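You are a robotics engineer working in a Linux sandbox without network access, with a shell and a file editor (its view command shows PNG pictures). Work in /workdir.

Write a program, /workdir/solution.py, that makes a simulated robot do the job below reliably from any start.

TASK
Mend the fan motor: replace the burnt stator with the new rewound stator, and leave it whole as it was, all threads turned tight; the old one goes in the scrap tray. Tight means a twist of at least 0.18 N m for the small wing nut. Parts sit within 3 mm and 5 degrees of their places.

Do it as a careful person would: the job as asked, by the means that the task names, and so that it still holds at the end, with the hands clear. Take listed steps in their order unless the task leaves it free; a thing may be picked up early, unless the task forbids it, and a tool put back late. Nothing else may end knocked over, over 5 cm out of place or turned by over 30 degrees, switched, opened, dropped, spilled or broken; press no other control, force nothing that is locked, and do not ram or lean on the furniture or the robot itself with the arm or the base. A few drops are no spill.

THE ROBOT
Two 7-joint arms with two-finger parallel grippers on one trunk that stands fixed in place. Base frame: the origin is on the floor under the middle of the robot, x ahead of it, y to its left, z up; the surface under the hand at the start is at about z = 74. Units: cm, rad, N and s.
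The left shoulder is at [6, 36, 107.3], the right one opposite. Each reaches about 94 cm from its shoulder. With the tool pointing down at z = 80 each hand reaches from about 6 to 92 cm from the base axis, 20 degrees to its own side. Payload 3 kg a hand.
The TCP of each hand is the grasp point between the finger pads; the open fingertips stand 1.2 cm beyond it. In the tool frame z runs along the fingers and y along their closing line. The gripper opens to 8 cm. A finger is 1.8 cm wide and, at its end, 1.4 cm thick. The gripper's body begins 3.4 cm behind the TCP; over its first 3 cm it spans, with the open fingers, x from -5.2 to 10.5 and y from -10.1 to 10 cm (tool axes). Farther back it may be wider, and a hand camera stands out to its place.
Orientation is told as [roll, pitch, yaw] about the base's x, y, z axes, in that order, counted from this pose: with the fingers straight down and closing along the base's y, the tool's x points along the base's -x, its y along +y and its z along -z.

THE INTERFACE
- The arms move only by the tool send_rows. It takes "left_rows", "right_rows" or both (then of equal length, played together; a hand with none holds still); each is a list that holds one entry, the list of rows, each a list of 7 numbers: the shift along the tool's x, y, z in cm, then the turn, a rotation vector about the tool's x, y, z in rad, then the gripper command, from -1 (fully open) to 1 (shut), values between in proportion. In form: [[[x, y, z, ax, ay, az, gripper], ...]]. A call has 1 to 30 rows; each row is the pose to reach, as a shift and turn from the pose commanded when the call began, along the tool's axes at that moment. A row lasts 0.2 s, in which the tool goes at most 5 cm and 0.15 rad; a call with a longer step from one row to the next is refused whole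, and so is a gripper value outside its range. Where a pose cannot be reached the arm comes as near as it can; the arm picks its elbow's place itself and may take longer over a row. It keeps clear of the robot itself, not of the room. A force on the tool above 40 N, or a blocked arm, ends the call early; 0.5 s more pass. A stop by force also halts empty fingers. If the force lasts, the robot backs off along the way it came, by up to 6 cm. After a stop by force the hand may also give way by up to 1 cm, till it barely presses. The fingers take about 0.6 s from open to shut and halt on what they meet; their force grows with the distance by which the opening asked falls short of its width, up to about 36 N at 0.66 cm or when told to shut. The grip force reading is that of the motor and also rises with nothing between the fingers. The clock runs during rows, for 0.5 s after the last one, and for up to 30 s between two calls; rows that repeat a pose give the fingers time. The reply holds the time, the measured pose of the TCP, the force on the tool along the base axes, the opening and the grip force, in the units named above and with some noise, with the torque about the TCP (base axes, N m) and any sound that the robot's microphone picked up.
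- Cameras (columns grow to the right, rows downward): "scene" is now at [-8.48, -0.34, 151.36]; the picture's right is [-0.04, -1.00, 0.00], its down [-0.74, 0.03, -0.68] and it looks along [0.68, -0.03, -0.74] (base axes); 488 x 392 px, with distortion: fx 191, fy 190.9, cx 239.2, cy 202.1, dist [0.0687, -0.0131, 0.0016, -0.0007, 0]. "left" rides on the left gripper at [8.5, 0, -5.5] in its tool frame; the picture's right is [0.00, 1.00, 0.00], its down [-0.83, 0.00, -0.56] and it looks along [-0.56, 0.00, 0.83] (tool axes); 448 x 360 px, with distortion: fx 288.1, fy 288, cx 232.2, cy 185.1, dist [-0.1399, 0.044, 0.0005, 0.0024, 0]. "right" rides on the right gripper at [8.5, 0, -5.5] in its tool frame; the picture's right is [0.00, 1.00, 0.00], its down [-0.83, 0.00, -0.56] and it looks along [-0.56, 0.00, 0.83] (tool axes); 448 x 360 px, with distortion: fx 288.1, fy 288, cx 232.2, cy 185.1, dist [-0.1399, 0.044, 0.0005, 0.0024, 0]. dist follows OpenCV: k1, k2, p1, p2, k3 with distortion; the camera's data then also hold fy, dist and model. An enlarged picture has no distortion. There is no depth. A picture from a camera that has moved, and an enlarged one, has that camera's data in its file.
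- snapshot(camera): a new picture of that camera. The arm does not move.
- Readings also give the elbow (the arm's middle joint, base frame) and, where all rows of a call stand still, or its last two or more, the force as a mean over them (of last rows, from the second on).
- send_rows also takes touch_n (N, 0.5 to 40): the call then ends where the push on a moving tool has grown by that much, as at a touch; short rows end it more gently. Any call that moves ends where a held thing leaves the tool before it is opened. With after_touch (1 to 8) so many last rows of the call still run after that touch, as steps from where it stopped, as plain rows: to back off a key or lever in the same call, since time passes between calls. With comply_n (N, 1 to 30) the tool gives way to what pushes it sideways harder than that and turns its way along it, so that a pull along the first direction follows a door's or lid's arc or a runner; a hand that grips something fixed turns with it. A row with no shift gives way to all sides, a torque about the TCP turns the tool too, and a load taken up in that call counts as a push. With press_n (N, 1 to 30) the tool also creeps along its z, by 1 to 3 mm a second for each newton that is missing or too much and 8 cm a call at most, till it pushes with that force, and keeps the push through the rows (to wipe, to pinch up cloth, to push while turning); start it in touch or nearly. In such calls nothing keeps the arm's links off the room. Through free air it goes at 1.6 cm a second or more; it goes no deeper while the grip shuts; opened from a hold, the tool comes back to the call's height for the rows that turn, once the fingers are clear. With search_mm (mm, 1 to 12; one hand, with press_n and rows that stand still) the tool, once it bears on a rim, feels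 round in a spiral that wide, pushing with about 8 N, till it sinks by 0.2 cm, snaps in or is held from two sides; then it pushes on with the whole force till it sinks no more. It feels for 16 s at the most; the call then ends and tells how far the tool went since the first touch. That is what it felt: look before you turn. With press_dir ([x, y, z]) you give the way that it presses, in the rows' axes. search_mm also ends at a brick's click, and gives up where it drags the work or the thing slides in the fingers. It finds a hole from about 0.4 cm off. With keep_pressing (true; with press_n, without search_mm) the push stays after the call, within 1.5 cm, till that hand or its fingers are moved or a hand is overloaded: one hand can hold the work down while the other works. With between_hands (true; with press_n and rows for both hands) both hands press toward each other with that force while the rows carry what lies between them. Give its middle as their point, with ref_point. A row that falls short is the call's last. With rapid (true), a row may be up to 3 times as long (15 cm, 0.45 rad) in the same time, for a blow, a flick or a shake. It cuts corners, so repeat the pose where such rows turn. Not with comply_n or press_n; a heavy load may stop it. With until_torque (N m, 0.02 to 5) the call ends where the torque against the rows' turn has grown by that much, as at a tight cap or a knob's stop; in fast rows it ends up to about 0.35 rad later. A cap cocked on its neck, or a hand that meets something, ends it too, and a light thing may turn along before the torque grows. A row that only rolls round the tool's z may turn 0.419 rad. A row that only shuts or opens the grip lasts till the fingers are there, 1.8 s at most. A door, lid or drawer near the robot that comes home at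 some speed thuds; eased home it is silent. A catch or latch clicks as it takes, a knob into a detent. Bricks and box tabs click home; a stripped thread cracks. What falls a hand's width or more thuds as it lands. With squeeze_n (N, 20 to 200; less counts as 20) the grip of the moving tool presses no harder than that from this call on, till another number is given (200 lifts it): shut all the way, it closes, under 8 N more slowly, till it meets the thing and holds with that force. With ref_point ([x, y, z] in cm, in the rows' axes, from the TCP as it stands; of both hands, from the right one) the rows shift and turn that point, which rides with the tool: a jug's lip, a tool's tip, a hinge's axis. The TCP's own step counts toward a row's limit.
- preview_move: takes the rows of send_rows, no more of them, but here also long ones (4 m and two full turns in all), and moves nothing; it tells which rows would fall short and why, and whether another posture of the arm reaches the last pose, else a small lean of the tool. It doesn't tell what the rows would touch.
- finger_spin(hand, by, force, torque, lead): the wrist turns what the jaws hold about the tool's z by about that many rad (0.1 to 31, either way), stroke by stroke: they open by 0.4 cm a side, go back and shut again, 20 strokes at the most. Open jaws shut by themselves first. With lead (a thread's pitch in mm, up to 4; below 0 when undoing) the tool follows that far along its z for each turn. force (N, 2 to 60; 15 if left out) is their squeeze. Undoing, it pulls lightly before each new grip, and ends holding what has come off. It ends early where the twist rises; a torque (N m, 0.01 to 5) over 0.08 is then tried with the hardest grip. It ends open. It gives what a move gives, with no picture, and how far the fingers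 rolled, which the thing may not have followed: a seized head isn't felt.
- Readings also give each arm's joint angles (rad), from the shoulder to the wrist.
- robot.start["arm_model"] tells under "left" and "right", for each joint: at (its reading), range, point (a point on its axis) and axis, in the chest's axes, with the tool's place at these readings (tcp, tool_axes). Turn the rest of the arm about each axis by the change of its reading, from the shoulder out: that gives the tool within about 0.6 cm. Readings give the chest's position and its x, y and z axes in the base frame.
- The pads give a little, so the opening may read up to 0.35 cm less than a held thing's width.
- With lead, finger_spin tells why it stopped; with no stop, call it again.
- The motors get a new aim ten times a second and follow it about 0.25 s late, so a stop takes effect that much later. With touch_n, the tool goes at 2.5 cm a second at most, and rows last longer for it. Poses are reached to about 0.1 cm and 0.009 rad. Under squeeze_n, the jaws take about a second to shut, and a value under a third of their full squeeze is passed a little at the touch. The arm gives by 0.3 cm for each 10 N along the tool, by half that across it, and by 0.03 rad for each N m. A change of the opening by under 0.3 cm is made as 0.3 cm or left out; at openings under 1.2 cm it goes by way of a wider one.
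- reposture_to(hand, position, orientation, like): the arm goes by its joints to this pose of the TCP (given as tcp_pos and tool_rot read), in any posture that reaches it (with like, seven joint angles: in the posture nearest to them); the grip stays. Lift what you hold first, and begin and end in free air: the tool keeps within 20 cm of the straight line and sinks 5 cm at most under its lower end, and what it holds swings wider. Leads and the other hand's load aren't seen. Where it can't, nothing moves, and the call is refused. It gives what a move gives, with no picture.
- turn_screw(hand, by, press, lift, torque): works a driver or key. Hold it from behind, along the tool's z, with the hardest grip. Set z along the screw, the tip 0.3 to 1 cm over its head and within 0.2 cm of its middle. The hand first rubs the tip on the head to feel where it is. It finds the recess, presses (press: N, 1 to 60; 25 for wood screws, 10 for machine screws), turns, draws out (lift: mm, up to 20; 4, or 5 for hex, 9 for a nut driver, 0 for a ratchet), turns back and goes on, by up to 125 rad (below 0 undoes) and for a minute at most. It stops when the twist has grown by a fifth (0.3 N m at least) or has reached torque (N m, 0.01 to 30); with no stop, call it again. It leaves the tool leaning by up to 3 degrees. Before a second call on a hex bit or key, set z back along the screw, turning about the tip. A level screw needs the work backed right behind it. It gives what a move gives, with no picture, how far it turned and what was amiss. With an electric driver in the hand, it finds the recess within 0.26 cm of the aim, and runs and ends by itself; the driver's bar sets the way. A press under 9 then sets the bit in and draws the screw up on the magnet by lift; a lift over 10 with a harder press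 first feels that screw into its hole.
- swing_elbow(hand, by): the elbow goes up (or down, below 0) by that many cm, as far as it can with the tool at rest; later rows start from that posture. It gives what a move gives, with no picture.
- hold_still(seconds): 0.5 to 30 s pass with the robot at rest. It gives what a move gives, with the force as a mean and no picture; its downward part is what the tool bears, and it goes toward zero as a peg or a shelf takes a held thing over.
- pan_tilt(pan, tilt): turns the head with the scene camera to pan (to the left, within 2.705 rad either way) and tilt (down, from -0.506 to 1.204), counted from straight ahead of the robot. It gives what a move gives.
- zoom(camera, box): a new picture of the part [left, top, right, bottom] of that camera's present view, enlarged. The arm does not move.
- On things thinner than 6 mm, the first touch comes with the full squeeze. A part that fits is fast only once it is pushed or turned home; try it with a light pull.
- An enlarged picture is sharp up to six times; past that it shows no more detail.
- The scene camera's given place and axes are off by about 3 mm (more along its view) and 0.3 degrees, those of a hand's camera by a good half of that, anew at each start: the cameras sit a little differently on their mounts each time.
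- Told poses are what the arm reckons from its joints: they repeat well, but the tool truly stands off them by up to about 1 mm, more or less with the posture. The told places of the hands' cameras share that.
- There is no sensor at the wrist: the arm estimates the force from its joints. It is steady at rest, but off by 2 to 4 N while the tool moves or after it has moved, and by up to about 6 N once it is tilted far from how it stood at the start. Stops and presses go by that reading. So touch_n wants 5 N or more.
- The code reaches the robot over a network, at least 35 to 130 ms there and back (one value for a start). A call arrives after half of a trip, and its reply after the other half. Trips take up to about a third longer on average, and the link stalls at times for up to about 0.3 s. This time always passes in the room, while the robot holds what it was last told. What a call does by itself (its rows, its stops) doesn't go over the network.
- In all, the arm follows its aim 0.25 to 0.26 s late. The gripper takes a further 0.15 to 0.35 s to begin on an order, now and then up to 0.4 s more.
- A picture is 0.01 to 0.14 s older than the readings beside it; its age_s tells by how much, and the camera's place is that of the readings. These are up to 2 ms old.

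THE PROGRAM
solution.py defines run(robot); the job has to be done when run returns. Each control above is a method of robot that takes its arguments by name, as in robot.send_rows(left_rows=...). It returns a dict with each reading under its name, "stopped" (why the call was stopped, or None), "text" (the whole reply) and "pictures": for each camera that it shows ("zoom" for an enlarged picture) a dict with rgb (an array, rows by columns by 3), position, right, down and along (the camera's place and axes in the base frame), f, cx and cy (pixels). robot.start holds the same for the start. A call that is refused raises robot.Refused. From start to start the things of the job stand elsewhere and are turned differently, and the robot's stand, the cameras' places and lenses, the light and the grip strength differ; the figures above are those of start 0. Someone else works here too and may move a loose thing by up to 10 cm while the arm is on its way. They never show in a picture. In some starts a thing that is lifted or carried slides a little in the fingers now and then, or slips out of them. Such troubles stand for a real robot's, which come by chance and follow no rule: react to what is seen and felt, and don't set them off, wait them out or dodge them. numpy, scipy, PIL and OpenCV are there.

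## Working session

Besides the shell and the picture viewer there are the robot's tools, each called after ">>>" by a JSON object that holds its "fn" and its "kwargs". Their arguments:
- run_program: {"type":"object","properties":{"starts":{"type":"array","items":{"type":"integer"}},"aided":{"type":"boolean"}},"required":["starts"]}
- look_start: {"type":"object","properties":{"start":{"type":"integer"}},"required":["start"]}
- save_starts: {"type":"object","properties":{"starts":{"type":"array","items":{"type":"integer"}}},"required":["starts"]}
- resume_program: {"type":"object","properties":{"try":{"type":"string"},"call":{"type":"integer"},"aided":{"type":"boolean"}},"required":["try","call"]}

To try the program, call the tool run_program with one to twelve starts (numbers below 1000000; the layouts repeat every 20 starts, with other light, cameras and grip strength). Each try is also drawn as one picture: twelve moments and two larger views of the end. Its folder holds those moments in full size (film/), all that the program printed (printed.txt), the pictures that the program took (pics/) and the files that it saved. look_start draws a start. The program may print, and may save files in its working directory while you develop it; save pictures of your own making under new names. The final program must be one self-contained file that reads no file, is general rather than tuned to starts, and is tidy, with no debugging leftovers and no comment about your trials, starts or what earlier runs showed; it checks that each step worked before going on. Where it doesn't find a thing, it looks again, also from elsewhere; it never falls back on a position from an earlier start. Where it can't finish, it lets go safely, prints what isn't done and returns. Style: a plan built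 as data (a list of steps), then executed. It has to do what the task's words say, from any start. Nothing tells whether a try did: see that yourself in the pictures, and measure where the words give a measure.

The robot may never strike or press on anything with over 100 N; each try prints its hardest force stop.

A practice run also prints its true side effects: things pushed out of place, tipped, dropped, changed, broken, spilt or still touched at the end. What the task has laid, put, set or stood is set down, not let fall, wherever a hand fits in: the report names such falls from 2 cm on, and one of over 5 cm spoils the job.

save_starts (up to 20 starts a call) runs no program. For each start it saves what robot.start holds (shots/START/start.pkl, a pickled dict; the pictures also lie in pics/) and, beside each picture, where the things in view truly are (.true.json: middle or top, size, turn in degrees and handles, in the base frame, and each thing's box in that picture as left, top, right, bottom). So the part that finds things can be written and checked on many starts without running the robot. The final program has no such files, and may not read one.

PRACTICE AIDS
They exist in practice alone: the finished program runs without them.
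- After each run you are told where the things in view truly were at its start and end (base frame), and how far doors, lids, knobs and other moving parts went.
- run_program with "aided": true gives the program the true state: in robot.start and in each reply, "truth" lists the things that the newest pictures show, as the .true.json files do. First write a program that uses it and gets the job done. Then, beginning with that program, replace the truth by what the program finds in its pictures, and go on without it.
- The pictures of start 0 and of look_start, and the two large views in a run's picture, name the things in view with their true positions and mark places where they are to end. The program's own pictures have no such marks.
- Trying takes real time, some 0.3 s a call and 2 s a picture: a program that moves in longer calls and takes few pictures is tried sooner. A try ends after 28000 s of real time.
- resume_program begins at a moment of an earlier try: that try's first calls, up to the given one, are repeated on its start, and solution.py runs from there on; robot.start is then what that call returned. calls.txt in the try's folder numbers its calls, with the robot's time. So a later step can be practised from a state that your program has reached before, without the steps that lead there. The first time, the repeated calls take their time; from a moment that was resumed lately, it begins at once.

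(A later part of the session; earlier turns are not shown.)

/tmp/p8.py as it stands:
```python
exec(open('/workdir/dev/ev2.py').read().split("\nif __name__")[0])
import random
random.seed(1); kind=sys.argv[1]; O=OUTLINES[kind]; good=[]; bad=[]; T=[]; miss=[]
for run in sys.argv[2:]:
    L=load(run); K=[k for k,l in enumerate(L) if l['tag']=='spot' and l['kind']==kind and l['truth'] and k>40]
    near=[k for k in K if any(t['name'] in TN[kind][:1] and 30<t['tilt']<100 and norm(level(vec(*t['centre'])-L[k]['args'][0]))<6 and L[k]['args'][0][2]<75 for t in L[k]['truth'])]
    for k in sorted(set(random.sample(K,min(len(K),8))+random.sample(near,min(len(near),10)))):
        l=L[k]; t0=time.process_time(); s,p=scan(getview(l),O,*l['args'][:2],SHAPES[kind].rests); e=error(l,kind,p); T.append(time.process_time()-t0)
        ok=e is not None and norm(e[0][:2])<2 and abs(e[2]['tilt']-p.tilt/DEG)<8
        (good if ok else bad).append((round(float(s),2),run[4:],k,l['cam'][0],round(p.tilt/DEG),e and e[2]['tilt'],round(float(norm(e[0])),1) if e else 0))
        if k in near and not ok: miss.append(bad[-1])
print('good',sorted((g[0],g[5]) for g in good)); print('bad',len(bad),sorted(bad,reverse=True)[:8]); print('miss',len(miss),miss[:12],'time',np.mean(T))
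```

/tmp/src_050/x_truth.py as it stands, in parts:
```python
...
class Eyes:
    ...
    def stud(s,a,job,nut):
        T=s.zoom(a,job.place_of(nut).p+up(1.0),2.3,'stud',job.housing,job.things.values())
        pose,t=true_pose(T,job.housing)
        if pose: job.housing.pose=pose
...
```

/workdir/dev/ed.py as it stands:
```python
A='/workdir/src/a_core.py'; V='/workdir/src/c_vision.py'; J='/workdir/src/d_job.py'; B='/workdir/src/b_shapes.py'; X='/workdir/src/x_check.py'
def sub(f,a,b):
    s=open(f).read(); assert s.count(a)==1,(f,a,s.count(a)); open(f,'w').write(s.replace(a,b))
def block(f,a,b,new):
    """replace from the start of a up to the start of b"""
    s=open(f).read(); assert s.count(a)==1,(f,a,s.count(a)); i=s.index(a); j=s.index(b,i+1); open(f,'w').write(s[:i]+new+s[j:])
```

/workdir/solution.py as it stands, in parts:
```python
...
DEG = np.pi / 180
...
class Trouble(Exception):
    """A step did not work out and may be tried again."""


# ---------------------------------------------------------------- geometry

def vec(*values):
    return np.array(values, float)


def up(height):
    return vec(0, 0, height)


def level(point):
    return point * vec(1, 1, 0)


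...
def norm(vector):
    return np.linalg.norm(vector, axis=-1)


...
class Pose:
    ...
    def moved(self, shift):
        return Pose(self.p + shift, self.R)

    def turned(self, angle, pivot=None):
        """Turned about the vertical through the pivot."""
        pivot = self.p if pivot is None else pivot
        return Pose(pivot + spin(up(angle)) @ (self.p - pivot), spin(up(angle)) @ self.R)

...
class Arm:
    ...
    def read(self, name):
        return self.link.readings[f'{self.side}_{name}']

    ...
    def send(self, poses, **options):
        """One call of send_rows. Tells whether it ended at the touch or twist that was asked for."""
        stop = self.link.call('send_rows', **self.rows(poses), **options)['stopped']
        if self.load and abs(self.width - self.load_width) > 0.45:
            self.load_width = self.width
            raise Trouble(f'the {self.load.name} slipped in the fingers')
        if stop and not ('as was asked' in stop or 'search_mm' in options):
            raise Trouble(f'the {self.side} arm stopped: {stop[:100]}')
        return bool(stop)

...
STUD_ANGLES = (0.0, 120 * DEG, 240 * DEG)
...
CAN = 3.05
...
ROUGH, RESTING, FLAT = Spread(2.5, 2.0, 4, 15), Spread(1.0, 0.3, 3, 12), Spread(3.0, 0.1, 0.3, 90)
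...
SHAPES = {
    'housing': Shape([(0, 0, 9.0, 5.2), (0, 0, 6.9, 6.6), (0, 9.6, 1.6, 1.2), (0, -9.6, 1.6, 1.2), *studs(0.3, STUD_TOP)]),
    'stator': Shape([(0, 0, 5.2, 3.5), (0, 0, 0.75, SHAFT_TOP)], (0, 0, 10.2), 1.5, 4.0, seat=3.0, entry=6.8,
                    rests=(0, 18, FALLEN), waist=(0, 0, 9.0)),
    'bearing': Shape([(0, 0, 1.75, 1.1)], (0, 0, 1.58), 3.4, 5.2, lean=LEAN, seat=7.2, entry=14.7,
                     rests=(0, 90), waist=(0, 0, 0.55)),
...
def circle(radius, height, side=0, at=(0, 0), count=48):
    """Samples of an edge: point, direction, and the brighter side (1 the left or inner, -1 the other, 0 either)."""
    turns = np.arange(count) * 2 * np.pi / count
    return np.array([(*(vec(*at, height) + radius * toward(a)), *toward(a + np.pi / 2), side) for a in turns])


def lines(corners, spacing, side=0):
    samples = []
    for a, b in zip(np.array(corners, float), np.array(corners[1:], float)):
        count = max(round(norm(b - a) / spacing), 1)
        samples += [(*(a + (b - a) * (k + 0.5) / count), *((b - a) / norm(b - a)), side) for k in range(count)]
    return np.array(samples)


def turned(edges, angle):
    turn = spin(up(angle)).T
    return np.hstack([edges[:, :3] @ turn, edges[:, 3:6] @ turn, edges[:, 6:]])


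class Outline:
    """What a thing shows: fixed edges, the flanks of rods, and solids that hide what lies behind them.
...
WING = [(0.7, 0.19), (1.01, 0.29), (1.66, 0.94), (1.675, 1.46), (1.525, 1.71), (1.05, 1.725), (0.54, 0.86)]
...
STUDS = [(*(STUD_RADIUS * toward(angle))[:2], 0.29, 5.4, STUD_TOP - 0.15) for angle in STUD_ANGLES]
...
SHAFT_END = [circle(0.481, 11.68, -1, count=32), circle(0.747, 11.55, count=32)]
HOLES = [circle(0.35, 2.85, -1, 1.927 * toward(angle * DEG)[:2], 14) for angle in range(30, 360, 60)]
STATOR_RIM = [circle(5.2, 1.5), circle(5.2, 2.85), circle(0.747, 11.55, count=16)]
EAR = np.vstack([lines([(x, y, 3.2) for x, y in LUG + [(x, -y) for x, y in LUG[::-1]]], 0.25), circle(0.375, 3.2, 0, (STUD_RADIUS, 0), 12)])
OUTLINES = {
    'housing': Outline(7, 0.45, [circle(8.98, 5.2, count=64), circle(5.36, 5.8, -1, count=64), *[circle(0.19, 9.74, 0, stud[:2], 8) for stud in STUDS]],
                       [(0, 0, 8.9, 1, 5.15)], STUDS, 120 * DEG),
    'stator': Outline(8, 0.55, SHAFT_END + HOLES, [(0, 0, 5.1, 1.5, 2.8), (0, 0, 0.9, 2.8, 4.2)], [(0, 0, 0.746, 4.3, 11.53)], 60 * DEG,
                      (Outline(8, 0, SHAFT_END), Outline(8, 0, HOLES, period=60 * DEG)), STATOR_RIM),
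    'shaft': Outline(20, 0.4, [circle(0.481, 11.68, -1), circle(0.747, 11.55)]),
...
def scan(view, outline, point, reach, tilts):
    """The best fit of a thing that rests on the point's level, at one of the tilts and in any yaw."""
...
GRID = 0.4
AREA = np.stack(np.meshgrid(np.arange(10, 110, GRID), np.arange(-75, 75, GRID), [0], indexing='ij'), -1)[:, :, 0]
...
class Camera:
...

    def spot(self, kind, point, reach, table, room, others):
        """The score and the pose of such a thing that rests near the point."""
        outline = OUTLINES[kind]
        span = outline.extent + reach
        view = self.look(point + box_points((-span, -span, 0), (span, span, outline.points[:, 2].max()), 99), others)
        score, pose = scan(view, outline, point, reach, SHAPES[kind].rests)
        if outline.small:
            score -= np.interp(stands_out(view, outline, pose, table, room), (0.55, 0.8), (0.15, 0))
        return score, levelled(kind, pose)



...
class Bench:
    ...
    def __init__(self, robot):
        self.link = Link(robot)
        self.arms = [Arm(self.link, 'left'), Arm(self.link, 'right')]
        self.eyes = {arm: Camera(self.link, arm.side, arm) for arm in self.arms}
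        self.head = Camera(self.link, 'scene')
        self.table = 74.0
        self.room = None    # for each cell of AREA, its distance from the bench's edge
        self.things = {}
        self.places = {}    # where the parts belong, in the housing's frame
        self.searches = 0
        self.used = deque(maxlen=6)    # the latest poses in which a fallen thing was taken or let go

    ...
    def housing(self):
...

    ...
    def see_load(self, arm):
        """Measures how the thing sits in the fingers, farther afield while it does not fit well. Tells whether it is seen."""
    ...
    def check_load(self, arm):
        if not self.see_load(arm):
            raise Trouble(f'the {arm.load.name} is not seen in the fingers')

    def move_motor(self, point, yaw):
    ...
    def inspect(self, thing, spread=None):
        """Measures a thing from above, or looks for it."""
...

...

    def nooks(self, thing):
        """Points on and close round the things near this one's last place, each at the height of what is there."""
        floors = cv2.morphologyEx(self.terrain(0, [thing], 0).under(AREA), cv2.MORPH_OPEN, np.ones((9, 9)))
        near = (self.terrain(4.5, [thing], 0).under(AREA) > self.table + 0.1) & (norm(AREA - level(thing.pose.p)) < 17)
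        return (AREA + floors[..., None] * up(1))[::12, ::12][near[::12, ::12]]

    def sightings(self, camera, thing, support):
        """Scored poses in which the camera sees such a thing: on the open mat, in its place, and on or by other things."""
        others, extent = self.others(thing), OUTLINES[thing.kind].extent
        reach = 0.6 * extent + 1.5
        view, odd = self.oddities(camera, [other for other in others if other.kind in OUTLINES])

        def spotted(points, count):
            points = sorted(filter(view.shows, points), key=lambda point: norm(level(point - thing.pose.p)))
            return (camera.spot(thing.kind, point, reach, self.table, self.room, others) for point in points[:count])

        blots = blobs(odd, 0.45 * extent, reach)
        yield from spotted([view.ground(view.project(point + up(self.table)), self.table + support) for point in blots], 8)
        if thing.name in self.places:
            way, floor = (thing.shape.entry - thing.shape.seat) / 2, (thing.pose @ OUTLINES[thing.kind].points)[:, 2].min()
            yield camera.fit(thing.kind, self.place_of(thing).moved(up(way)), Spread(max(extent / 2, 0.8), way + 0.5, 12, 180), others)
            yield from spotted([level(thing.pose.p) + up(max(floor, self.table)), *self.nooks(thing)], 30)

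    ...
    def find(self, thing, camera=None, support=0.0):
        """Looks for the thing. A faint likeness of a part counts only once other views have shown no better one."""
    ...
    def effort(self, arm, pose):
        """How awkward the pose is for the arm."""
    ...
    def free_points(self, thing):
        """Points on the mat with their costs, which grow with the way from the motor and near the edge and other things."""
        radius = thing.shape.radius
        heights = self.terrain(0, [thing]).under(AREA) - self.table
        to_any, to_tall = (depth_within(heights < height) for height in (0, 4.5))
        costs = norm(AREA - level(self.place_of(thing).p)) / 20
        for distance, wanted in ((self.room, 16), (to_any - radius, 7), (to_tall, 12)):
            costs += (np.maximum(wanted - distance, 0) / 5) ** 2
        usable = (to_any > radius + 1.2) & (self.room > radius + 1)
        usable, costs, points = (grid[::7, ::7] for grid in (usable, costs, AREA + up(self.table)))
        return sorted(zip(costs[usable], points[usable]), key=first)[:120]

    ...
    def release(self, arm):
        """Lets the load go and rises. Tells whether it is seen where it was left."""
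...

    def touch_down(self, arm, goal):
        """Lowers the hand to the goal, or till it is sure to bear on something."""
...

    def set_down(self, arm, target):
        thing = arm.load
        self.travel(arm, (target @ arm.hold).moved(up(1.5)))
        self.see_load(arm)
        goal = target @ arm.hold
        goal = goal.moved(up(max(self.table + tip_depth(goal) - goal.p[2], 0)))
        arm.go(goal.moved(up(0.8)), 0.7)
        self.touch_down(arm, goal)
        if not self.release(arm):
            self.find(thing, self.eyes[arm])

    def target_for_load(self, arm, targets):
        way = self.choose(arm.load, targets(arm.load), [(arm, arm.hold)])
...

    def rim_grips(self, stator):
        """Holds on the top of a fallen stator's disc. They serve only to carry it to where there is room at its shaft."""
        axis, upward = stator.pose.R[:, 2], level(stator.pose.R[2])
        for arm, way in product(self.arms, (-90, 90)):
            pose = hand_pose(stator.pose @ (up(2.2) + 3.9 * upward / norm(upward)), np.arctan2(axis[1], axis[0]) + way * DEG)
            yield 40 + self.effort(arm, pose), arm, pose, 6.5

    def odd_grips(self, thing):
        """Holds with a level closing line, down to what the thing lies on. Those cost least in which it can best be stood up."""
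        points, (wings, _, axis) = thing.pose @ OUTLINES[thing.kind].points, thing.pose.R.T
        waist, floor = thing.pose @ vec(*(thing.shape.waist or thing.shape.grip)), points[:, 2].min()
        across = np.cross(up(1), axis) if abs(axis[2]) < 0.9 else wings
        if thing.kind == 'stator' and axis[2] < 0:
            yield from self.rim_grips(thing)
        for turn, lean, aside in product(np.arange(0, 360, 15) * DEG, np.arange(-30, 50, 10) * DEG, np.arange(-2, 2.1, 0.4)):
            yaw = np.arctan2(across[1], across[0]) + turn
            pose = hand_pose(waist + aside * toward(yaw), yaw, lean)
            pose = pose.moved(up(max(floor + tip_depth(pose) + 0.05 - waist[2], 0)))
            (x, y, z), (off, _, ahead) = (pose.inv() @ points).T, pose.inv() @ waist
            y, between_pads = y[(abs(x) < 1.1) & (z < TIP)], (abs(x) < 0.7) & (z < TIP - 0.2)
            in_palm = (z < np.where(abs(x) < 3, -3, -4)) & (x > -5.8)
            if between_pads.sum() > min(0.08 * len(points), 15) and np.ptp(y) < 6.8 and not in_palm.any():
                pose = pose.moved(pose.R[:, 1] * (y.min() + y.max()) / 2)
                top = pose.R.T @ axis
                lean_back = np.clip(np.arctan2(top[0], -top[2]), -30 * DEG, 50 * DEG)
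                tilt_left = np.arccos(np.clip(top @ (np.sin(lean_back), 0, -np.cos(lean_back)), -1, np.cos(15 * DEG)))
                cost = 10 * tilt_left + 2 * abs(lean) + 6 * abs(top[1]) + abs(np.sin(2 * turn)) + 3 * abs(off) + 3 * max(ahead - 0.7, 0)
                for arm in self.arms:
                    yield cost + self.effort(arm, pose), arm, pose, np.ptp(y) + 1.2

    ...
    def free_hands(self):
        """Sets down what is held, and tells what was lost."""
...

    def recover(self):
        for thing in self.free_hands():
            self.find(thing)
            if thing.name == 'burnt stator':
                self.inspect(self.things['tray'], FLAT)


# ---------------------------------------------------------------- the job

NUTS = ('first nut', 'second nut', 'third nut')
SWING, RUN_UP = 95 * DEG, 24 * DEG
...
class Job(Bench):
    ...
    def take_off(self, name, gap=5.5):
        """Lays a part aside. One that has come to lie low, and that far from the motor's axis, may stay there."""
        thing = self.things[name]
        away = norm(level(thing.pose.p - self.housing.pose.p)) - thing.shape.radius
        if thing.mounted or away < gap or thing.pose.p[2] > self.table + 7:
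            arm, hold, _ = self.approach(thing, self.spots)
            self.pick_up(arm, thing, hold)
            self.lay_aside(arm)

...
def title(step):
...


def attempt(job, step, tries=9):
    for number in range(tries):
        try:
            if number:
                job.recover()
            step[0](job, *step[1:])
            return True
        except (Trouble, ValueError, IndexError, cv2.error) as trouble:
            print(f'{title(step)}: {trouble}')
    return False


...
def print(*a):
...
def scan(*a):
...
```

```bash
cd /workdir; cat src/x_check.py; cat dev/topple.py; cat dev/build.sh
```

```text
# ---- development only: logging, comparing with the truth, recording pictures
import pickle, builtins, time, traceback, sys
LIMIT=2000; STOP=None; INJECT={}; KEEP=True
NAMES={'housing':['motor housing'],'capacitor':['clip-on capacitor'],'cover':['top cover'],'ring':['thrust ring'],'bearing':['upper bearing'],'stator':['burnt stator','rewound stator'],'tray':['scrap tray'],'leaflet':['motor leaflet'],'nut':['small wing nut'],'stud':['motor housing'],'shaft':['burnt stator','rewound stator']}
MID={'housing':(0,0,6.0),'stator':(0,0,5.85),'bearing':(0,0,.55),'ring':(0,0,.35),'cover':(0.93,0,2.5),'capacitor':(1.72,0,2.6),'nut':(0,0,.9),'tray':(0,0,1.5),'leaflet':(9.65,0,13.3),'stud':(0,0,0),'shaft':(0,0,5.85)}
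LOOKS=[]; LAST={}; NC=[0]; SEEN={}
_LOG=open('log.txt','w')
np.set_printoptions(precision=2,suppress=True,linewidth=200)
def print(*a):
    builtins.print(*a,file=_LOG,flush=True)
    if sys.exc_info()[0] not in (None,Trouble): builtins.print(' EXCEPTION',traceback.format_exc(),file=_LOG,flush=True); builtins.print('EXCEPTION')
    if not str(a[0]).startswith((' ','done')): builtins.print(' '.join(map(str,a))[:160])
_call=Link.call
def call(self,name,**k):
    NC[0]+=1; r=_call(self,name,**k); LAST['clock']=r.get('clock',LAST.get('clock'))
    if (LAST['clock'] or 0)>LIMIT: raise SystemError('clock')
    if name=='zoom':
        LAST['zoom']=r
        for t in r.get('truth',[]):
            if 'nut' in t['name']: continue
            o=SEEN.get(t['name']); SEEN[t['name']]=t
    if name=='preview_move' and 'every row' not in r['text']: print('      PREVIEW',r['text'][:150])
    if r.get('sound') or 'thud' in r['text'] or 'crack' in r['text']: print('      SOUND',r.get('clock'),[l for l in r['text'].splitlines() if 'sound' in l.lower()])
    return r
Link.call=call
_look=Camera.look
def look(self,points,others=()):
    v=_look(self,points,others); LAST['view']=v
    pic=dict(LAST['zoom']['pictures']['zoom'])
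    pic['rgb']=cv2.imencode('.png',pic['rgb'])[1] if KEEP else None
    LOOKS.append(dict(cam=self.name,pic=pic,eye=v.pose.p,screens=[(p.p,p.R,s) for p,s in v.screens],truth=LAST['zoom'].get('truth'),clock=LAST['clock'],tag='look'))
    return v
Camera.look=look
_locate=locate
def locate(view,outline,guess,spread):
    r=_locate(view,outline,guess,spread); LAST['fit']=r; return r
_scan=scan
def scan(*a):
    r=_scan(*a); LAST['fit']=r; return r
def versus(kind,pose):
    T=[t for t in LAST['zoom'].get('truth') or [] if t['name'] in NAMES[kind]]
    if not T or kind=='stud': return ''
    c=pose@vec(*MID[kind]); t=min(T,key=lambda t:norm(vec(*t['centre'])-c)); 
    if 'foot_top_z' in t: t=dict(t,centre=[*t['centre'][:2],(t['centre'][2]+np.mean(t['foot_top_z']))/2])
    yaw=(t['yaw']+(0 if kind in('nut','capacitor') else 90))*DEG
    dy=wrap(pose.yaw-yaw,0,OUTLINES[kind].period)/DEG if OUTLINES[kind].period and kind!='stator' else 0
    e=c-t['centre']
    return f" ERR {e} yaw {dy:.1f} truetilt {t['tilt']}"+(' BAD' if norm(e)>0.45 else '')
def logged(f,tag):
    def g(self,kind,*a):
        t0=time.process_time(); res=f(self,kind,*a); score,raw=res[0],LAST['fit'][1]; pose=res[1] if score>OUTLINES[kind].least else None; guess=a[0].p if tag=='measure' else a[0]
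        LOOKS[-1].update(tag=tag,kind=kind,score=score,p=raw.p,R=raw.R,ok=bool(pose),args=[(x.p,x.R) if isinstance(x,Pose) else vars(x) if isinstance(x,Spread) else x for x in a[:-1] if np.size(x)<100])
        q=pose or raw
        print(f"   #{len(LOOKS)-1} {LAST['clock']} {self.name[0]} {tag} {kind} {'ok' if pose else 'NONE'} {score:.2f} p={q.p} yaw {q.yaw/DEG:.0f} tilt {raw.tilt/DEG:.1f} d={q.p-guess} {time.process_time()-t0:.1f}s"+(f" w={self.arm.width}" if self.arm else '')+versus(kind,q))
        return res
    return g
Camera.fit=logged(Camera.fit,'measure'); Camera.spot=logged(Camera.spot,'spot')
_calibrate=Camera.calibrate
def calibrate(self):
    o=self.offset; _calibrate(self); print('   calibrate',self.name,f"{LAST['fit'][0]:.2f}",self.offset-o)
Camera.calibrate=calibrate
_send=Arm.send
def send(self,poses,**o):
    try: return _send(self,poses,**o)
    finally:
        r=self.link.readings
        if r['stopped'] or 'press_n' in o: print(f"      {r['clock']} {self.side[0]} {list(o.items())[:1]} p={self.pose.p} yaw={self.pose.yaw/DEG:.1f} F={self.force} w={self.width}",(r['stopped'] or '')[:90])
Arm.send=send
import os,re,zlib
RNG=np.random.default_rng(zlib.crc32(os.getcwd().encode()+str(time.time()).encode())); FUSE={}; TILT=0; SPAN=7.0
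_take=Arm.take; _pick=Bench.pick_up
def pick_up(self,arm,thing,hold):
    FUSE.clear()
    if RNG.random()<INJECT.get(thing.kind,0) and not LAST.get('dropped'): FUSE[thing.name]=RNG.uniform(0.6,SPAN)
    return _pick(self,arm,thing,hold)
Bench.pick_up=pick_up
def truth_near(job,t):
    r=job.link.call('zoom',camera='scene',box=[0,0,488,392]); T=[x for x in r.get('truth') or [] if x['name'] in NAMES[t.kind]]
    return [(np.round(vec(*x['centre'])-job.housing.pose.p,1).tolist(),x['tilt']) for x in T]
_send2=Arm.send
def send(self,poses,**o):
    t=self.load
    if t and t.name in FUSE and not o:
        k=int(FUSE[t.name]/0.2); FUSE[t.name]-=0.2*len(poses)
        if k<len(poses):
            FUSE.clear(); LAST['dropped']=True
            if TILT:
                axis=toward(RNG.uniform(0,7)); _send2(self,poses); at=self.pose
                self.go(Pose(at.p+up(4),spin(TILT*DEG*axis)@at.R),slack=9); rows=self.rows([self.pose]*4); k=0
            else: rows=self.rows(poses[:k+3]+[poses[:k+3][-1]]*3)
            for r in rows[f'{self.side}_rows'][0][k:]: r[6]=1-min(self.load_width+1.0,8)/4
            self.link.call('send_rows',**rows); print(' INJECTED',t.name,'row',k,'of',len(poses),self.pose.p-LAST['job'].housing.pose.p)
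            if TILT: self.load=None; self.go(at.moved(up(5)),slack=9); self.load=t
            return _send2(self,[self.pose]*5)
    return _send2(self,poses,**o)
Arm.send=send
_note=Bench.note_find
def note_find(self,thing,pose):
    _note(self,thing,pose)
    if thing.name in self.places: print(f"  FOUND {thing.name} rel={pose.p-self.housing.pose.p} r={norm(level(pose.p-self.housing.pose.p)):.1f} tilt {pose.tilt/DEG:.0f} mounted {thing.mounted}")
Bench.note_find=note_find
_shut=Bench.shut_on
def shut_on(self,arm,thing,pose,any_width=False):
    try: return _shut(self,arm,thing,pose,any_width)
    finally:
        if any_width: print(f"  ODD {thing.name} tilt {thing.pose.tilt/DEG:.0f} lean {np.arcsin(pose.R[2,0])/DEG:.0f} askew {np.arccos(np.clip(-pose.R[:,2]@thing.pose.R[:,2],-1,1))/DEG:.0f} line {abs(thing.pose.R.T@pose.R[:,1])} w={arm.width}")
Bench.shut_on=shut_on
_rest=Bench.rest
def rest(self,arm):
    p=arm.pose.p; _rest(self,arm)
    if norm(p-arm.pose.p)>1: print('      HOME',arm.side,vec(*arm.read('joint angles')))
Bench.rest=rest
_wrench=Job.wrench; TW=[]
def twist(self):
    TW.append(f"{self.pose.yaw/DEG:.0f}:{self.read('ft_torque')[2]:.2f}"+(f"w{self.width}" if 0.6<self.width<4 else ''))
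    return self.read('ft_torque')[2]
Arm.twist=property(twist)
def wrench(self,*a):
    try: return _wrench(self,*a)
    finally: print('   WRENCH',a[0],round(self.turns[a[0]],2),' '.join(TW)); TW.clear()
Job.wrench=wrench
_choose=Job.choose
def choose(self,thing,targets,ways):
    t0=time.process_time(); way=_choose(self,thing,targets,ways)
    if not way: print('   choose',thing.name,'NO WAY'); return None
    a,h,t=way
    print(f"   choose {thing.name} {a.side} yaw {(thing.pose@h).yaw/DEG:.0f} -> {t.p-level(self.housing.pose.p)} yaw {(t@h).yaw/DEG:.0f} {time.process_time()-t0:.1f}s")
    return a,h,t
Job.choose=choose
_room=Job.first_with_room
def first_with_room(self,thing,options):
    t0=time.process_time(); a,p,o=_room(self,thing,options); print(f"   upright {thing.name} {a.side} p={p.p} yaw {p.yaw/DEG:.0f} lean {np.arcsin(p.R[2,0])/DEG:.0f} open {o:.1f} {time.process_time()-t0:.1f}s"); return a,p,o
Job.first_with_room=first_with_room
_slide=Job.slide
def slide(self,arm,bearing,*a,**k):
    r=_slide(self,arm,bearing,*a,**k); print(f"  SLIDE Fp={arm.force} zp={arm.pose.p[2]:.2f} hold={arm.hold.p[2]:.2f} w={arm.width}"); return r
Job.slide=slide
def state(job):
    return dict(things={n:(t.kind,t.pose.p,t.pose.R,t.mounted) for n,t in job.things.items()},places={n:(p.p,p.R) for n,p in job.places.items()},turns=dict(job.turns),table=job.table,
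                room=job.room,offsets=[job.eyes[a].offset for a in job.arms],opening=[a.opening for a in job.arms],calls=NC[0])
STATE=None; STEPS=None; CYCLE=()
def run(robot):
    STATES={}; begin=0
    if STATE: robot.start.update(robot.hold_still(seconds=0.5)); robot.start['pictures']={h:robot.snapshot(camera=h)['pictures'][h] for h in('left','right','scene')}
    job=Job(robot); LAST['job']=job
    if STATE:
        begin=STATE['step']; job.places={n:Pose(*v) for n,v in STATE['places'].items()}
        for n,(k,p,R,m) in STATE['things'].items(): job.add(n,k,Pose(p,R),m).spread=RESTING
        job.turns,job.table,job.room=STATE['turns'],STATE['table'],STATE['room']
        for a,o,off in zip(job.arms,STATE['opening'],STATE['offsets']): a.opening=o; job.eyes[a].offset=off
    try:
        for number,step in list(enumerate(STEPS or PLAN))[0 if STEPS else begin:STOP]:
            STATES[number]=dict(state(job),step=number); LAST['dropped']=False
            if step[0] in CYCLE: LAST['dropped']=False
            if not attempt(job,step): [attempt(job,s,1) for s in STAND_DOWN]; print('Not done: '+title(step)); break
            print(f"done: {number} {title(step)} t={job.link.readings['clock']} calls={NC[0]}")
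            if step[0] is Job.survey_bench: print('   table',job.table,{n:(*np.round(t.pose.p[:2]).astype(int).tolist(),round(t.pose.yaw/DEG)) for n,t in job.things.items() if not t.mounted})
        else: STATES[number+1]=dict(state(job),step=number+1)
    except Exception: print('ABORT',traceback.format_exc()[-150:]); print(' ',traceback.format_exc())
    finally: pickle.dump(LOOKS,open('looks.pkl','wb')); pickle.dump(STATES,open('states.pkl','wb'))
def topple(job,name,near=0):
    t=job.things[name]
    if not LAST['dropped']:
        if t.pose.tilt>5*DEG or LAST.get('once'): job.take_off(name,200)
        LAST['once']=1
        arm,hold,_=job.approach(t,job.spots); job.pick_up(arm,t,hold); C=job.housing.pose.p; T=job.terrain(0.6)
        for _ in range(3000):
            p=C+vec(RNG.uniform(-12,14),RNG.uniform(14,34)*arm.sign,0); yaw=RNG.uniform(-150,150)*DEG; s=RNG.choice([-1,1])
            d=s*toward(yaw); rim=p+5.2*d+up(1.5); hinge=np.cross(up(1),d); h=arm.hold.p[2]; path=[]
            for a in np.arange(0,106,7)*DEG:
                q=rim+spin(a*hinge)@(-5.2*d+up(h-1.5))-up(1.5*min(a/(18*DEG),1)); path.append(hand_pose(q,yaw,s*min(a,(45 if s>0 else 30)*DEG)))
            disc=np.vstack([upright(p+k*d)@t.underside() for k in (0,5)]+[p+k*d for k in range(17)])
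            if T.under(disc).max()>job.table or at_cells(job.room,disc).min()<5: continue
            if any(T.clearance(q,hand_points(5))<0 or job.effort(arm,q)==np.inf for q in path): continue
            if job.reaches(arm,[path[0].moved(up(8)),path[0],path[5],path[-1]]): break
        else: raise SystemError('no topple')
        job.travel(arm,path[0].moved(up(1.5))); job.touch_down(arm,path[0]); arm.load=None; LAST['dropped']=True
        arm.follow(path,1.0,slack=3); arm.set_fingers(4); arm.shift(-5*arm.pose.R[:,2]+2*d); arm.shift(up(12)); arm.set_fingers(8)
        t.pose=upright(p+5*d+up(5)); print(' INJECTED topple',truth_near(job,t),'dir',d)
        job.find(t)
    if near:
        keep=Bench.odd_grips; Bench.odd_grips=lambda self,thing: self.rim_grips(thing)
        try:
            if t.pose.tilt>100*DEG: job.set_right(t)
        finally: Bench.odd_grips=keep
    job.way_for(t,job.spots); job.inspect(t); print(' RIGHTED',truth_near(job,t))
STEPS=PLAN[:4]+[(topple,'rewound stator',k) for k in (0,1,0,1)]
#!/bin/sh
# build.sh final | check ['python line' ...]
cd /workdir
{ cat src/a_core.py; echo; echo; cat src/b_shapes.py; echo; echo; cat src/c_vision.py; echo; echo; cat src/d_job.py; } > solution.py
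if [ "$1" = check ]; then cat src/x_check.py >> solution.py; shift; for l in "$@"; do echo "$l" >> solution.py; done; fi
python -m py_compile solution.py; python -m pyflakes solution.py 2>/dev/null | head
```

```bash
cd /workdir; cat /tmp/o2; cat > /tmp/e1.py <<'EOF'
exec(open('/workdir/dev/ed.py').read())
sub(A,'''    """A step did not work out and may be tried again."""
''','''    """A step did not work out and may be tried again."""


class Knock(Trouble):
    """A hand met something that was not known to be there."""

    def __init__(self, text, point):
        super().__init__(text)
        self.point = point
''')
sub(A,"""raise Trouble(f'the {self.side} arm stopped: {stop[:100]}')""","""raise Knock(f'the {self.side} arm stopped: {stop[:100]}', self.pose.p)""")
block(J,"    def rim_grips(self, stator):","    def odd_grips",'''    def rim_grips(self, stator):
        """Holds across the top of a fallen stator's disc. They serve only to carry it to where there is room at its shaft."""
        upward = level(stator.pose.R[2]) / norm(level(stator.pose.R[2]))
        for arm, across in product(self.arms, (up(1), up(-1))):
            pose = stator.pose @ Pose(up(2.2) + 3.9 * upward, np.array([np.cross(upward, across), across, -upward]).T)
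            yield 40 + self.effort(arm, pose), arm, pose, 7.0

''')
sub(J,"if thing.kind == 'stator' and axis[2] < 0:","if thing.kind == 'stator' and thing.pose.tilt > 75 * DEG:")
sub(J,"""        self.searches = 0
""","""        self.knocks = []    # where a hand has met something
        self.searches = 0
""")
sub(J,"""        for distance, wanted in ((self.room, 16), (to_any - radius, 7), (to_tall, 12)):
""","""        to_knocks = [(norm(AREA - level(point)), 14) for point in self.knocks]
        for distance, wanted in ((self.room, 16), (to_any - radius, 7), (to_tall, 12), *to_knocks):
""")
sub(J,"""        self.see_load(arm)
        goal = target @ arm.hold
""","""        seen = self.see_load(arm)
        goal = target @ arm.hold
""")
sub(J,"""        self.touch_down(arm, goal)
        if not self.release(arm):
""","""        self.touch_down(arm, goal)
        if seen and arm.pose.p[2] > goal.p[2] + 0.7:
            raise Knock(f'the {thing.name} met something on its way down', arm.pose.p)
        if not self.release(arm):
""")
block(J,"    def recover(self):","\n\n# ---------------------------------------------------------------- the job",'''    def recover(self, trouble):
        """Frees the hands and finds what they have lost. After a knock, looks whether a tall part near it has been moved."""
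        knocked = isinstance(trouble, Knock)
        if knocked:
            self.knocks.append(trouble.point)
        for thing in self.free_hands():
            self.find(thing)
            if thing.name == 'burnt stator':
                self.inspect(self.things['tray'], FLAT)
        for thing in self.things.values() if knocked else ():
            if thing.kind in ('capacitor', 'cover', 'stator') and not thing.mounted and norm(level(thing.pose.p - trouble.point)) < 25:
                self.inspect(thing)
''')
sub(J,"""    for number in range(tries):
        try:
            if number:
                job.recover()
""","""    last = None
    for _ in range(tries):
        try:
            if last:
                job.recover(last)
""")
sub(J,"""            print(f'{title(step)}: {trouble}')
""","""            print(f'{title(step)}: {trouble}')
            last = trouble
""")
sub(J,"""        \"\"\"Lays a part aside. One that has come to lie low, and that far from the motor's axis, may stay there.\"\"\"
        thing = self.things[name]
        away = norm(level(thing.pose.p - self.housing.pose.p)) - thing.shape.radius
        if thing.mounted or away < gap or thing.pose.p[2] > self.table + 7:
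""","""        \"\"\"Lays a part aside. One that has come to lie low, and that far from the motor's axis, may stay there.\"\"\"
        thing = self.things[name]
        away = norm(level(thing.pose.p - self.housing.pose.p)) - thing.shape.radius
        if thing.mounted or away < gap or thing.pose.p[2] > self.table + (7 if OUTLINES[thing.kind].small else 0.8):
""")
# level rests only for things not seen yet; fewer nooks for big things
sub(J,"""        reach = 0.6 * extent + 1.5
""","""        reach, rests = 0.6 * extent + 1.5, thing.shape.rests if thing.name in self.places else (0,)
""")
sub(J,"camera.spot(thing.kind, point, reach, self.table, self.room, others)","camera.spot(thing.kind, point, reach, rests, self.table, self.room, others)")
sub(J,"    def nooks(self, thing):","    def nooks(self, thing, spacing):")
sub(J,"""        return (AREA + floors[..., None] * up(1))[::12, ::12][near[::12, ::12]]
""","""        step = round(spacing / GRID)
        return (AREA + floors[..., None] * up(1))[::step, ::step][near[::step, ::step]]
""")
sub(J,"*self.nooks(thing)], 30)","*self.nooks(thing, max(1.2 * reach, 4.8))], 30)")
sub(V,"def spot(self, kind, point, reach, table, room, others):","def spot(self, kind, point, reach, rests, table, room, others):")
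sub(V,'''such a thing that rests near the point."""''','''such a thing that rests near the point, at one of these tilts."""''')
sub(V,"scan(view, outline, point, reach, SHAPES[kind].rests)","scan(view, outline, point, reach, rests)")
EOF
python /tmp/e1.py; grep -n "recover" -r dev/*.py src/*.py; dev/build.sh final; wc -l solution.py; awk 'length>150' solution.py
```

```text
dev/crank_test.py:5:    except Trouble as t: print('  GONE',name,t); GONE.add(name); job.recover()
src/d_job.py:529:    def recover(self, trouble):
src/d_job.py:1010:                job.recover(last)
1890 solution.py
    'housing': Outline(7, 0.45, [circle(8.98, 5.2, count=64), circle(5.36, 5.8, -1, count=64), *[circle(0.19, 9.74, 0, stud[:2], 8) for stud in STUDS]],
    'bearing': Outline(18, 0.42, [circle(1.507, 0.79, -1), circle(1.066, 0.83, 1), circle(0.818, 0.67, count=24), circle(1.752, 0.92)], [(0, 0, 1.7, 0, 0.65)]),
    'cover': Outline(8, 0.42, [circle(4.605, 3.04, 1, count=64), circle(5.19, 3.035, -1, count=64), circle(7.1, 2.53), circle(0.835, 4.93, -1, count=24),
```

```bash
cd /workdir; cat > /tmp/e2.py <<'EOF'
exec(open('/workdir/dev/ed.py').read())
block(V,"OUTLINES = {","    'tray': Outline",'''OUTLINES = {
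    'housing': Outline(7, 0.45, [circle(8.98, 5.2, count=64), circle(5.36, 5.8, -1, count=64),
                                 *[circle(0.19, 9.74, 0, stud[:2], 8) for stud in STUDS]],
                       [(0, 0, 8.9, 1, 5.15)], STUDS, 120 * DEG),
    'stator': Outline(8, 0.55, SHAFT_END + HOLES, [(0, 0, 5.1, 1.5, 2.8), (0, 0, 0.9, 2.8, 4.2)], [(0, 0, 0.746, 4.3, 11.53)], 60 * DEG,
                      (Outline(8, 0, SHAFT_END), Outline(8, 0, HOLES, period=60 * DEG)), STATOR_RIM),
    'shaft': Outline(20, 0.4, [circle(0.481, 11.68, -1), circle(0.747, 11.55)]),
    'bearing': Outline(18, 0.42, [circle(1.507, 0.79, -1), circle(1.066, 0.83, 1), circle(0.818, 0.67, count=24), circle(1.752, 0.92)],
                       [(0, 0, 1.7, 0, 0.65)]),
    'ring': Outline(18, 0.5, [circle(1.494, 0.68, count=64), circle(0.777, 0.7)], [(0, 0, 1.48, 0, 0.65)]),
    'cover': Outline(8, 0.42, [circle(4.605, 3.04, 1, count=64), circle(5.19, 3.035, -1, count=64), circle(7.1, 2.53),
                               circle(0.835, 4.93, -1, count=24), *[turned(EAR, angle) for angle in STUD_ANGLES]],
                     [(0, 0, 7.0, 0, 2.4), (0, 0, 2.25, 2.4, 4.85), *[(*stud[:2], 0.85, 2.7, 3.1) for stud in STUDS]], period=120 * DEG),
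    'capacitor': Outline(14, 0.46, [*[circle(1.21, z, count=32) for z in (0.04, 1.59)], *[circle(0.79, z, count=20) for z in (0.04, 1.59)],
                                    circle(1.355, 1.48, 1, (CAN, 0)), circle(1.31, 5.14, 0, (CAN, 0)), circle(1.36, 0.03, 0, (CAN, 0), 32)],
                         [(1.45, 0, 0.55, 0.1, 1.45)], [(0, 0, 1.21, 0.05, 1.58), (CAN, 0, 1.352, 0.05, 5.1)], 360 * DEG),
    'nut': Outline(22, 0.38, [circle(0.648, 0.755, count=32), circle(0.685, 0.015, count=24), *[circle(0.341, z, count=20) for z in (0.015, 0.755)],
                              *[lines([(way * x, y, z) for x, z in WING], 0.12) for way in (-1, 1) for y in (-0.143, 0.143)]],
                   [(0, 0, 0.66, 0.05, 0.72), *[(way * x, 0, 0.14, np.interp(x, (0.7, 1, 1.6), (0.25, 0.35, 1.0)), min(1.7 * x - 0.2, 1.67))
                                                for way in (-1, 1) for x in np.arange(0.7, 1.6, 0.11)]], period=180 * DEG),
    'stud': Outline(30, 0.38, [circle(0.199, 1.29, count=24), circle(0.397, 0, -1, count=24)], rods=[(0, 0, 0.299, 0.05, 1.15)]),
''')
EOF
python /tmp/e2.py; sed -i 's/job.recover()/job.recover(t)/' dev/crank_test.py; dev/build.sh final; awk 'length>150' solution.py; cat /tmp/o2; ps aux | grep p8.py | head -2
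```

```text
agent    18563  0.0  0.0   4320  2656 ?        S    01:28   0:00 grep p8.py
```

```bash
cd /workdir; dev/build.sh check 'LIMIT=2600'; cat dev/topple.py >> solution.py; echo "STEPS=PLAN[:4]+[(topple,'rewound stator',k) for k in (1,1,0)]" >> solution.py; python -m py_compile solution.py; timeout 560 tail --pid=18372 -f /dev/null; cat /tmp/o2
```

```text
good [(0.43, 117), (0.54, 90), (0.55, 90), (0.56, 43), (0.56, 43), (0.56, 90), (0.56, 90), (0.56, 90), (0.57, 43), (0.57, 90), (0.57, 90), (0.59, 90), (0.61, 90), (0.62, 90), (0.64, 117), (0.66, 90), (0.67, 90), (0.68, 90), (0.68, 90), (0.69, 90), (0.72, 90), (0.72, 90), (0.74, 0), (0.74, 90), (0.75, 90), (0.77, 90), (0.77, 90), (0.79, 0), (0.8, 0), (0.8, 90), (0.81, 0), (0.81, 90), (0.83, 43), (0.83, 45), (0.84, 0), (0.84, 0)]
bad 51 [(0.58, 'start64', 148, 'l', 115, 43, 4.8), (0.57, 'start60', 161, 'r', 171, 117, 21.5), (0.55, 'start60', 456, 'r', 2, 90, 20.1), (0.54, 'start64', 154, 'l', 114, 43, 4.0), (0.54, 'start64', 149, 'l', 112, 43, 4.1), (0.54, 'start64', 143, 'l', 111, 43, 3.8), (0.54, 'start62', 561, 'r', 112, 90, 1.8), (0.54, 'start60', 593, 'r', 16, 90, 20.1)]
miss 25 [(0.31, 'start60', 376, 'r', 113, 90, 4.0), (0.3, 'start60', 380, 'r', 96, 90, 7.6), (0.48, 'start60', 516, 'r', 75, 90, 0.8), (0.49, 'start60', 517, 'r', 116, 90, 6.0), (0.48, 'start60', 560, 'r', 109, 90, 2.0), (0.42, 'start61', 291, 'r', 88, 90, 6.2), (0.46, 'start61', 323, 'r', 91, 90, 9.0), (0.48, 'start61', 521, 'r', 90, 90, 3.8), (0.34, 'start61', 557, 'r', 115, 90, 5.0), (0.45, 'start62', 244, 'r', 85, 90, 5.9), (0.41, 'start62', 460, 'r', 94, 90, 9.0), (0.47, 'start62', 467, 'r', 120, 90, 6.9)] time 13.068573965022996
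```

>>> {"fn": "run_program", "kwargs": {"starts": [60,61,62,66], "aided": true}}

```text
start 60: the program ran to its end; ended at 985 s after 366 calls; force stops 0; side effects: none; picture: runs/052_start60/film.png
truly, at the start (base frame, cm): rewound stator middle [66.0, 24.3, 81.7], turned -101.0 degrees; top cover middle [49.4, -5.0, 81.7], turned -90.0 degrees; clip-on capacitor middle [47.6, -6.5, 86.8], turned -120.0 degrees; small wing nut middle [56.5, -5.0, 83.4], turned -90.0 degrees; small wing nut middle [44.5, 1.9, 83.4], turned -90.0 degrees; small wing nut middle [44.5, -11.9, 83.4], turned -90.0 degrees; burnt stator middle [48.5, -5.0, 82.8], turned -90.0 degrees; scrap top [53.5, -37.0, 74.4], turned -90.0 degrees; stator rest block middle [66.0, 24.3, 75.3], turned -101.0 degrees; scrap tray middle [53.5, -37.0, 75.5], turned -90.0 degrees; motor housing middle [48.5, -5.0, 80.0], turned -90.0 degrees; motor leaflet middle [75.1, -11.3, 87.3], turned -85.0 degrees
truly, at the end (base frame, cm): rewound stator middle [40.8, 11.7, 79.8], turned 125.0 degrees; top cover middle [49.4, -5.0, 81.7], turned -90.0 degrees; clip-on capacitor middle [47.6, -6.5, 86.8], turned -120.0 degrees; small wing nut middle [56.5, -5.0, 83.4], turned -90.0 degrees; small wing nut middle [44.5, 1.9, 83.4], turned -90.0 degrees; small wing nut middle [44.5, -11.9, 83.4], turned -90.0 degrees; burnt stator middle [48.5, -5.0, 82.8], turned -90.0 degrees; scrap top [53.5, -37.0, 74.4], turned -90.0 degrees; motor housing middle [48.5, -5.0, 80.0], turned -90.0 degrees; scrap tray middle [53.5, -37.0, 75.5], turned -90.0 degrees; stator rest block middle [66.0, 24.3, 75.3], turned -101.0 degrees
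topple rewound stator: the rewound stator slipped in the fingers
EXCEPTION
EXCEPTION
topple rewound stator: the left arm stopped: stopped in row 11 (left hand): the held thing left the tool; the commanded pose is now the measured

start 61: the program ran to its end; ended at 1024 s after 393 calls; force stops 0; side effects: none; picture: runs/052_start61/film.png
truly, at the start (base frame, cm): rewound stator middle [40.8, 31.5, 79.8], turned -179.0 degrees; top cover middle [49.4, 10.0, 81.7], turned -90.0 degrees; clip-on capacitor middle [47.6, 8.5, 86.8], turned -120.0 degrees; small wing nut middle [56.5, 10.0, 83.4], turned -90.0 degrees; small wing nut middle [44.5, 16.9, 83.4], turned -90.0 degrees; small wing nut middle [44.5, 3.1, 83.4], turned -90.0 degrees; burnt stator middle [48.5, 10.0, 82.8], turned -90.0 degrees; scrap top [53.5, -22.0, 74.4], turned -90.0 degrees; scrap tray middle [53.5, -22.0, 75.5], turned -90.0 degrees; motor housing middle [48.5, 10.0, 80.0], turned -90.0 degrees; stator rest block middle [53.5, 40.0, 75.3], turned -90.0 degrees; motor leaflet middle [79.1, 0.7, 87.3], turned -99.0 degrees
truly, at the end (base frame, cm): rewound stator middle [43.7, 29.0, 79.9], turned -169.0 degrees; top cover middle [49.4, 10.0, 81.7], turned -90.0 degrees; clip-on capacitor middle [47.6, 8.5, 86.8], turned -120.0 degrees; small wing nut middle [56.5, 10.0, 83.4], turned -90.0 degrees; small wing nut middle [44.5, 16.9, 83.4], turned -90.0 degrees; small wing nut middle [44.5, 3.1, 83.4], turned -90.0 degrees; burnt stator middle [48.5, 10.0, 82.8], turned -90.0 degrees; scrap top [53.5, -22.0, 74.4], turned -90.0 degrees; stator rest block middle [57.0, 38.9, 75.3], turned -116.0 degrees; motor housing middle [48.5, 10.0, 80.0],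 turned -90.0 degrees; scrap tray middle [53.5, -22.0, 75.5], turned -90.0 degrees

start 62: the program ran to its end; ended at 1465 s after 439 calls; force stops 0; side effects: none; picture: runs/052_start62/film.png
truly, at the start (base frame, cm): rewound stator middle [46.8, 30.9, 81.7], turned -105.0 degrees; top cover middle [54.5, 5.0, 81.7], turned -90.0 degrees; clip-on capacitor middle [52.6, 3.5, 86.8], turned -120.0 degrees; small wing nut middle [61.5, 5.0, 83.4], turned -90.0 degrees; small wing nut middle [49.5, 11.9, 83.4], turned -90.0 degrees; small wing nut middle [49.5, -1.9, 83.4], turned -90.0 degrees; burnt stator middle [53.5, 5.0, 82.8], turned -90.0 degrees; scrap top [58.5, -27.0, 74.4], turned -90.0 degrees; scrap tray middle [58.5, -27.0, 75.5], turned -90.0 degrees; stator rest block middle [46.8, 30.9, 75.3], turned -105.0 degrees; motor housing middle [53.5, 5.0, 80.0], turned -90.0 degrees; motor leaflet middle [82.8, 8.6, 87.3], turned -95.0 degrees
truly, at the end (base frame, cm): rewound stator middle [51.1, 51.0, 79.9], turned 168.0 degrees; top cover middle [54.5, 5.0, 81.7], turned -90.0 degrees; clip-on capacitor middle [52.6, 3.5, 86.8], turned -120.0 degrees; small wing nut middle [61.5, 5.0, 83.4], turned -90.0 degrees; small wing nut middle [49.5, 11.9, 83.4], turned -90.0 degrees; small wing nut middle [49.5, -1.9, 83.4], turned -90.0 degrees; burnt stator middle [53.5, 5.0, 82.8], turned -90.0 degrees; scrap top [58.5, -27.0, 74.4], turned -90.0 degrees; stator rest block middle [46.7, 30.9, 75.3], turned -105.0 degrees; scrap tray middle [58.5, -27.0, 75.5], turned -90.0 degrees
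EXCEPTION
EXCEPTION
topple rewound stator: the left arm stopped: stopped in row 13 (left hand): the held thing left the tool; the commanded pose is now the measured

start 66: the program ran to its end; ended at 1716 s after 488 calls; force stops 0; side effects: none; picture: runs/052_start66/film.png
truly, at the start (base frame, cm): rewound stator middle [45.7, 20.1, 79.8], turned 13.0 degrees; top cover middle [54.4, 0.0, 81.7], turned -90.0 degrees; clip-on capacitor middle [52.6, -1.5, 86.8], turned -120.0 degrees; small wing nut middle [61.5, 0.0, 83.4], turned -90.0 degrees; small wing nut middle [49.5, -6.9, 83.4], turned -90.0 degrees; burnt stator middle [53.5, 0.0, 82.8], turned -90.0 degrees; scrap top [58.5, -32.0, 74.4], turned -90.0 degrees; stator rest block middle [58.5, 30.0, 75.3], turned -90.0 degrees; scrap tray middle [58.5, -32.0, 75.5], turned -90.0 degrees; motor leaflet middle [79.9, 1.8, 87.3], turned -86.0 degrees; motor housing middle [53.5, 0.0, 80.0], turned -90.0 degrees
truly, at the end (base frame, cm): rewound stator middle [60.5, 18.1, 79.8], turned -76.0 degrees; top cover middle [54.4, 0.0, 81.7], turned -90.0 degrees; clip-on capacitor middle [52.6, -1.5, 86.8], turned -120.0 degrees; burnt stator middle [53.5, 0.0, 82.8], turned -90.0 degrees; scrap top [58.5, -32.0, 74.4], turned -90.0 degrees; stator rest block middle [58.5, 30.0, 75.3], turned -90.0 degrees; motor housing middle [53.5, 0.0, 80.0], turned -90.0 degrees; motor leaflet middle [79.9, 1.8, 87.3], turned -86.0 degrees; scrap tray middle [58.5, -32.0, 75.5], turned -90.0 degrees
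EXCEPTION
EXCEPTION
topple rewound stator: the left arm stopped: stopped in row 25 (left hand): the held thing left the tool; the commanded pose is now the measured
```

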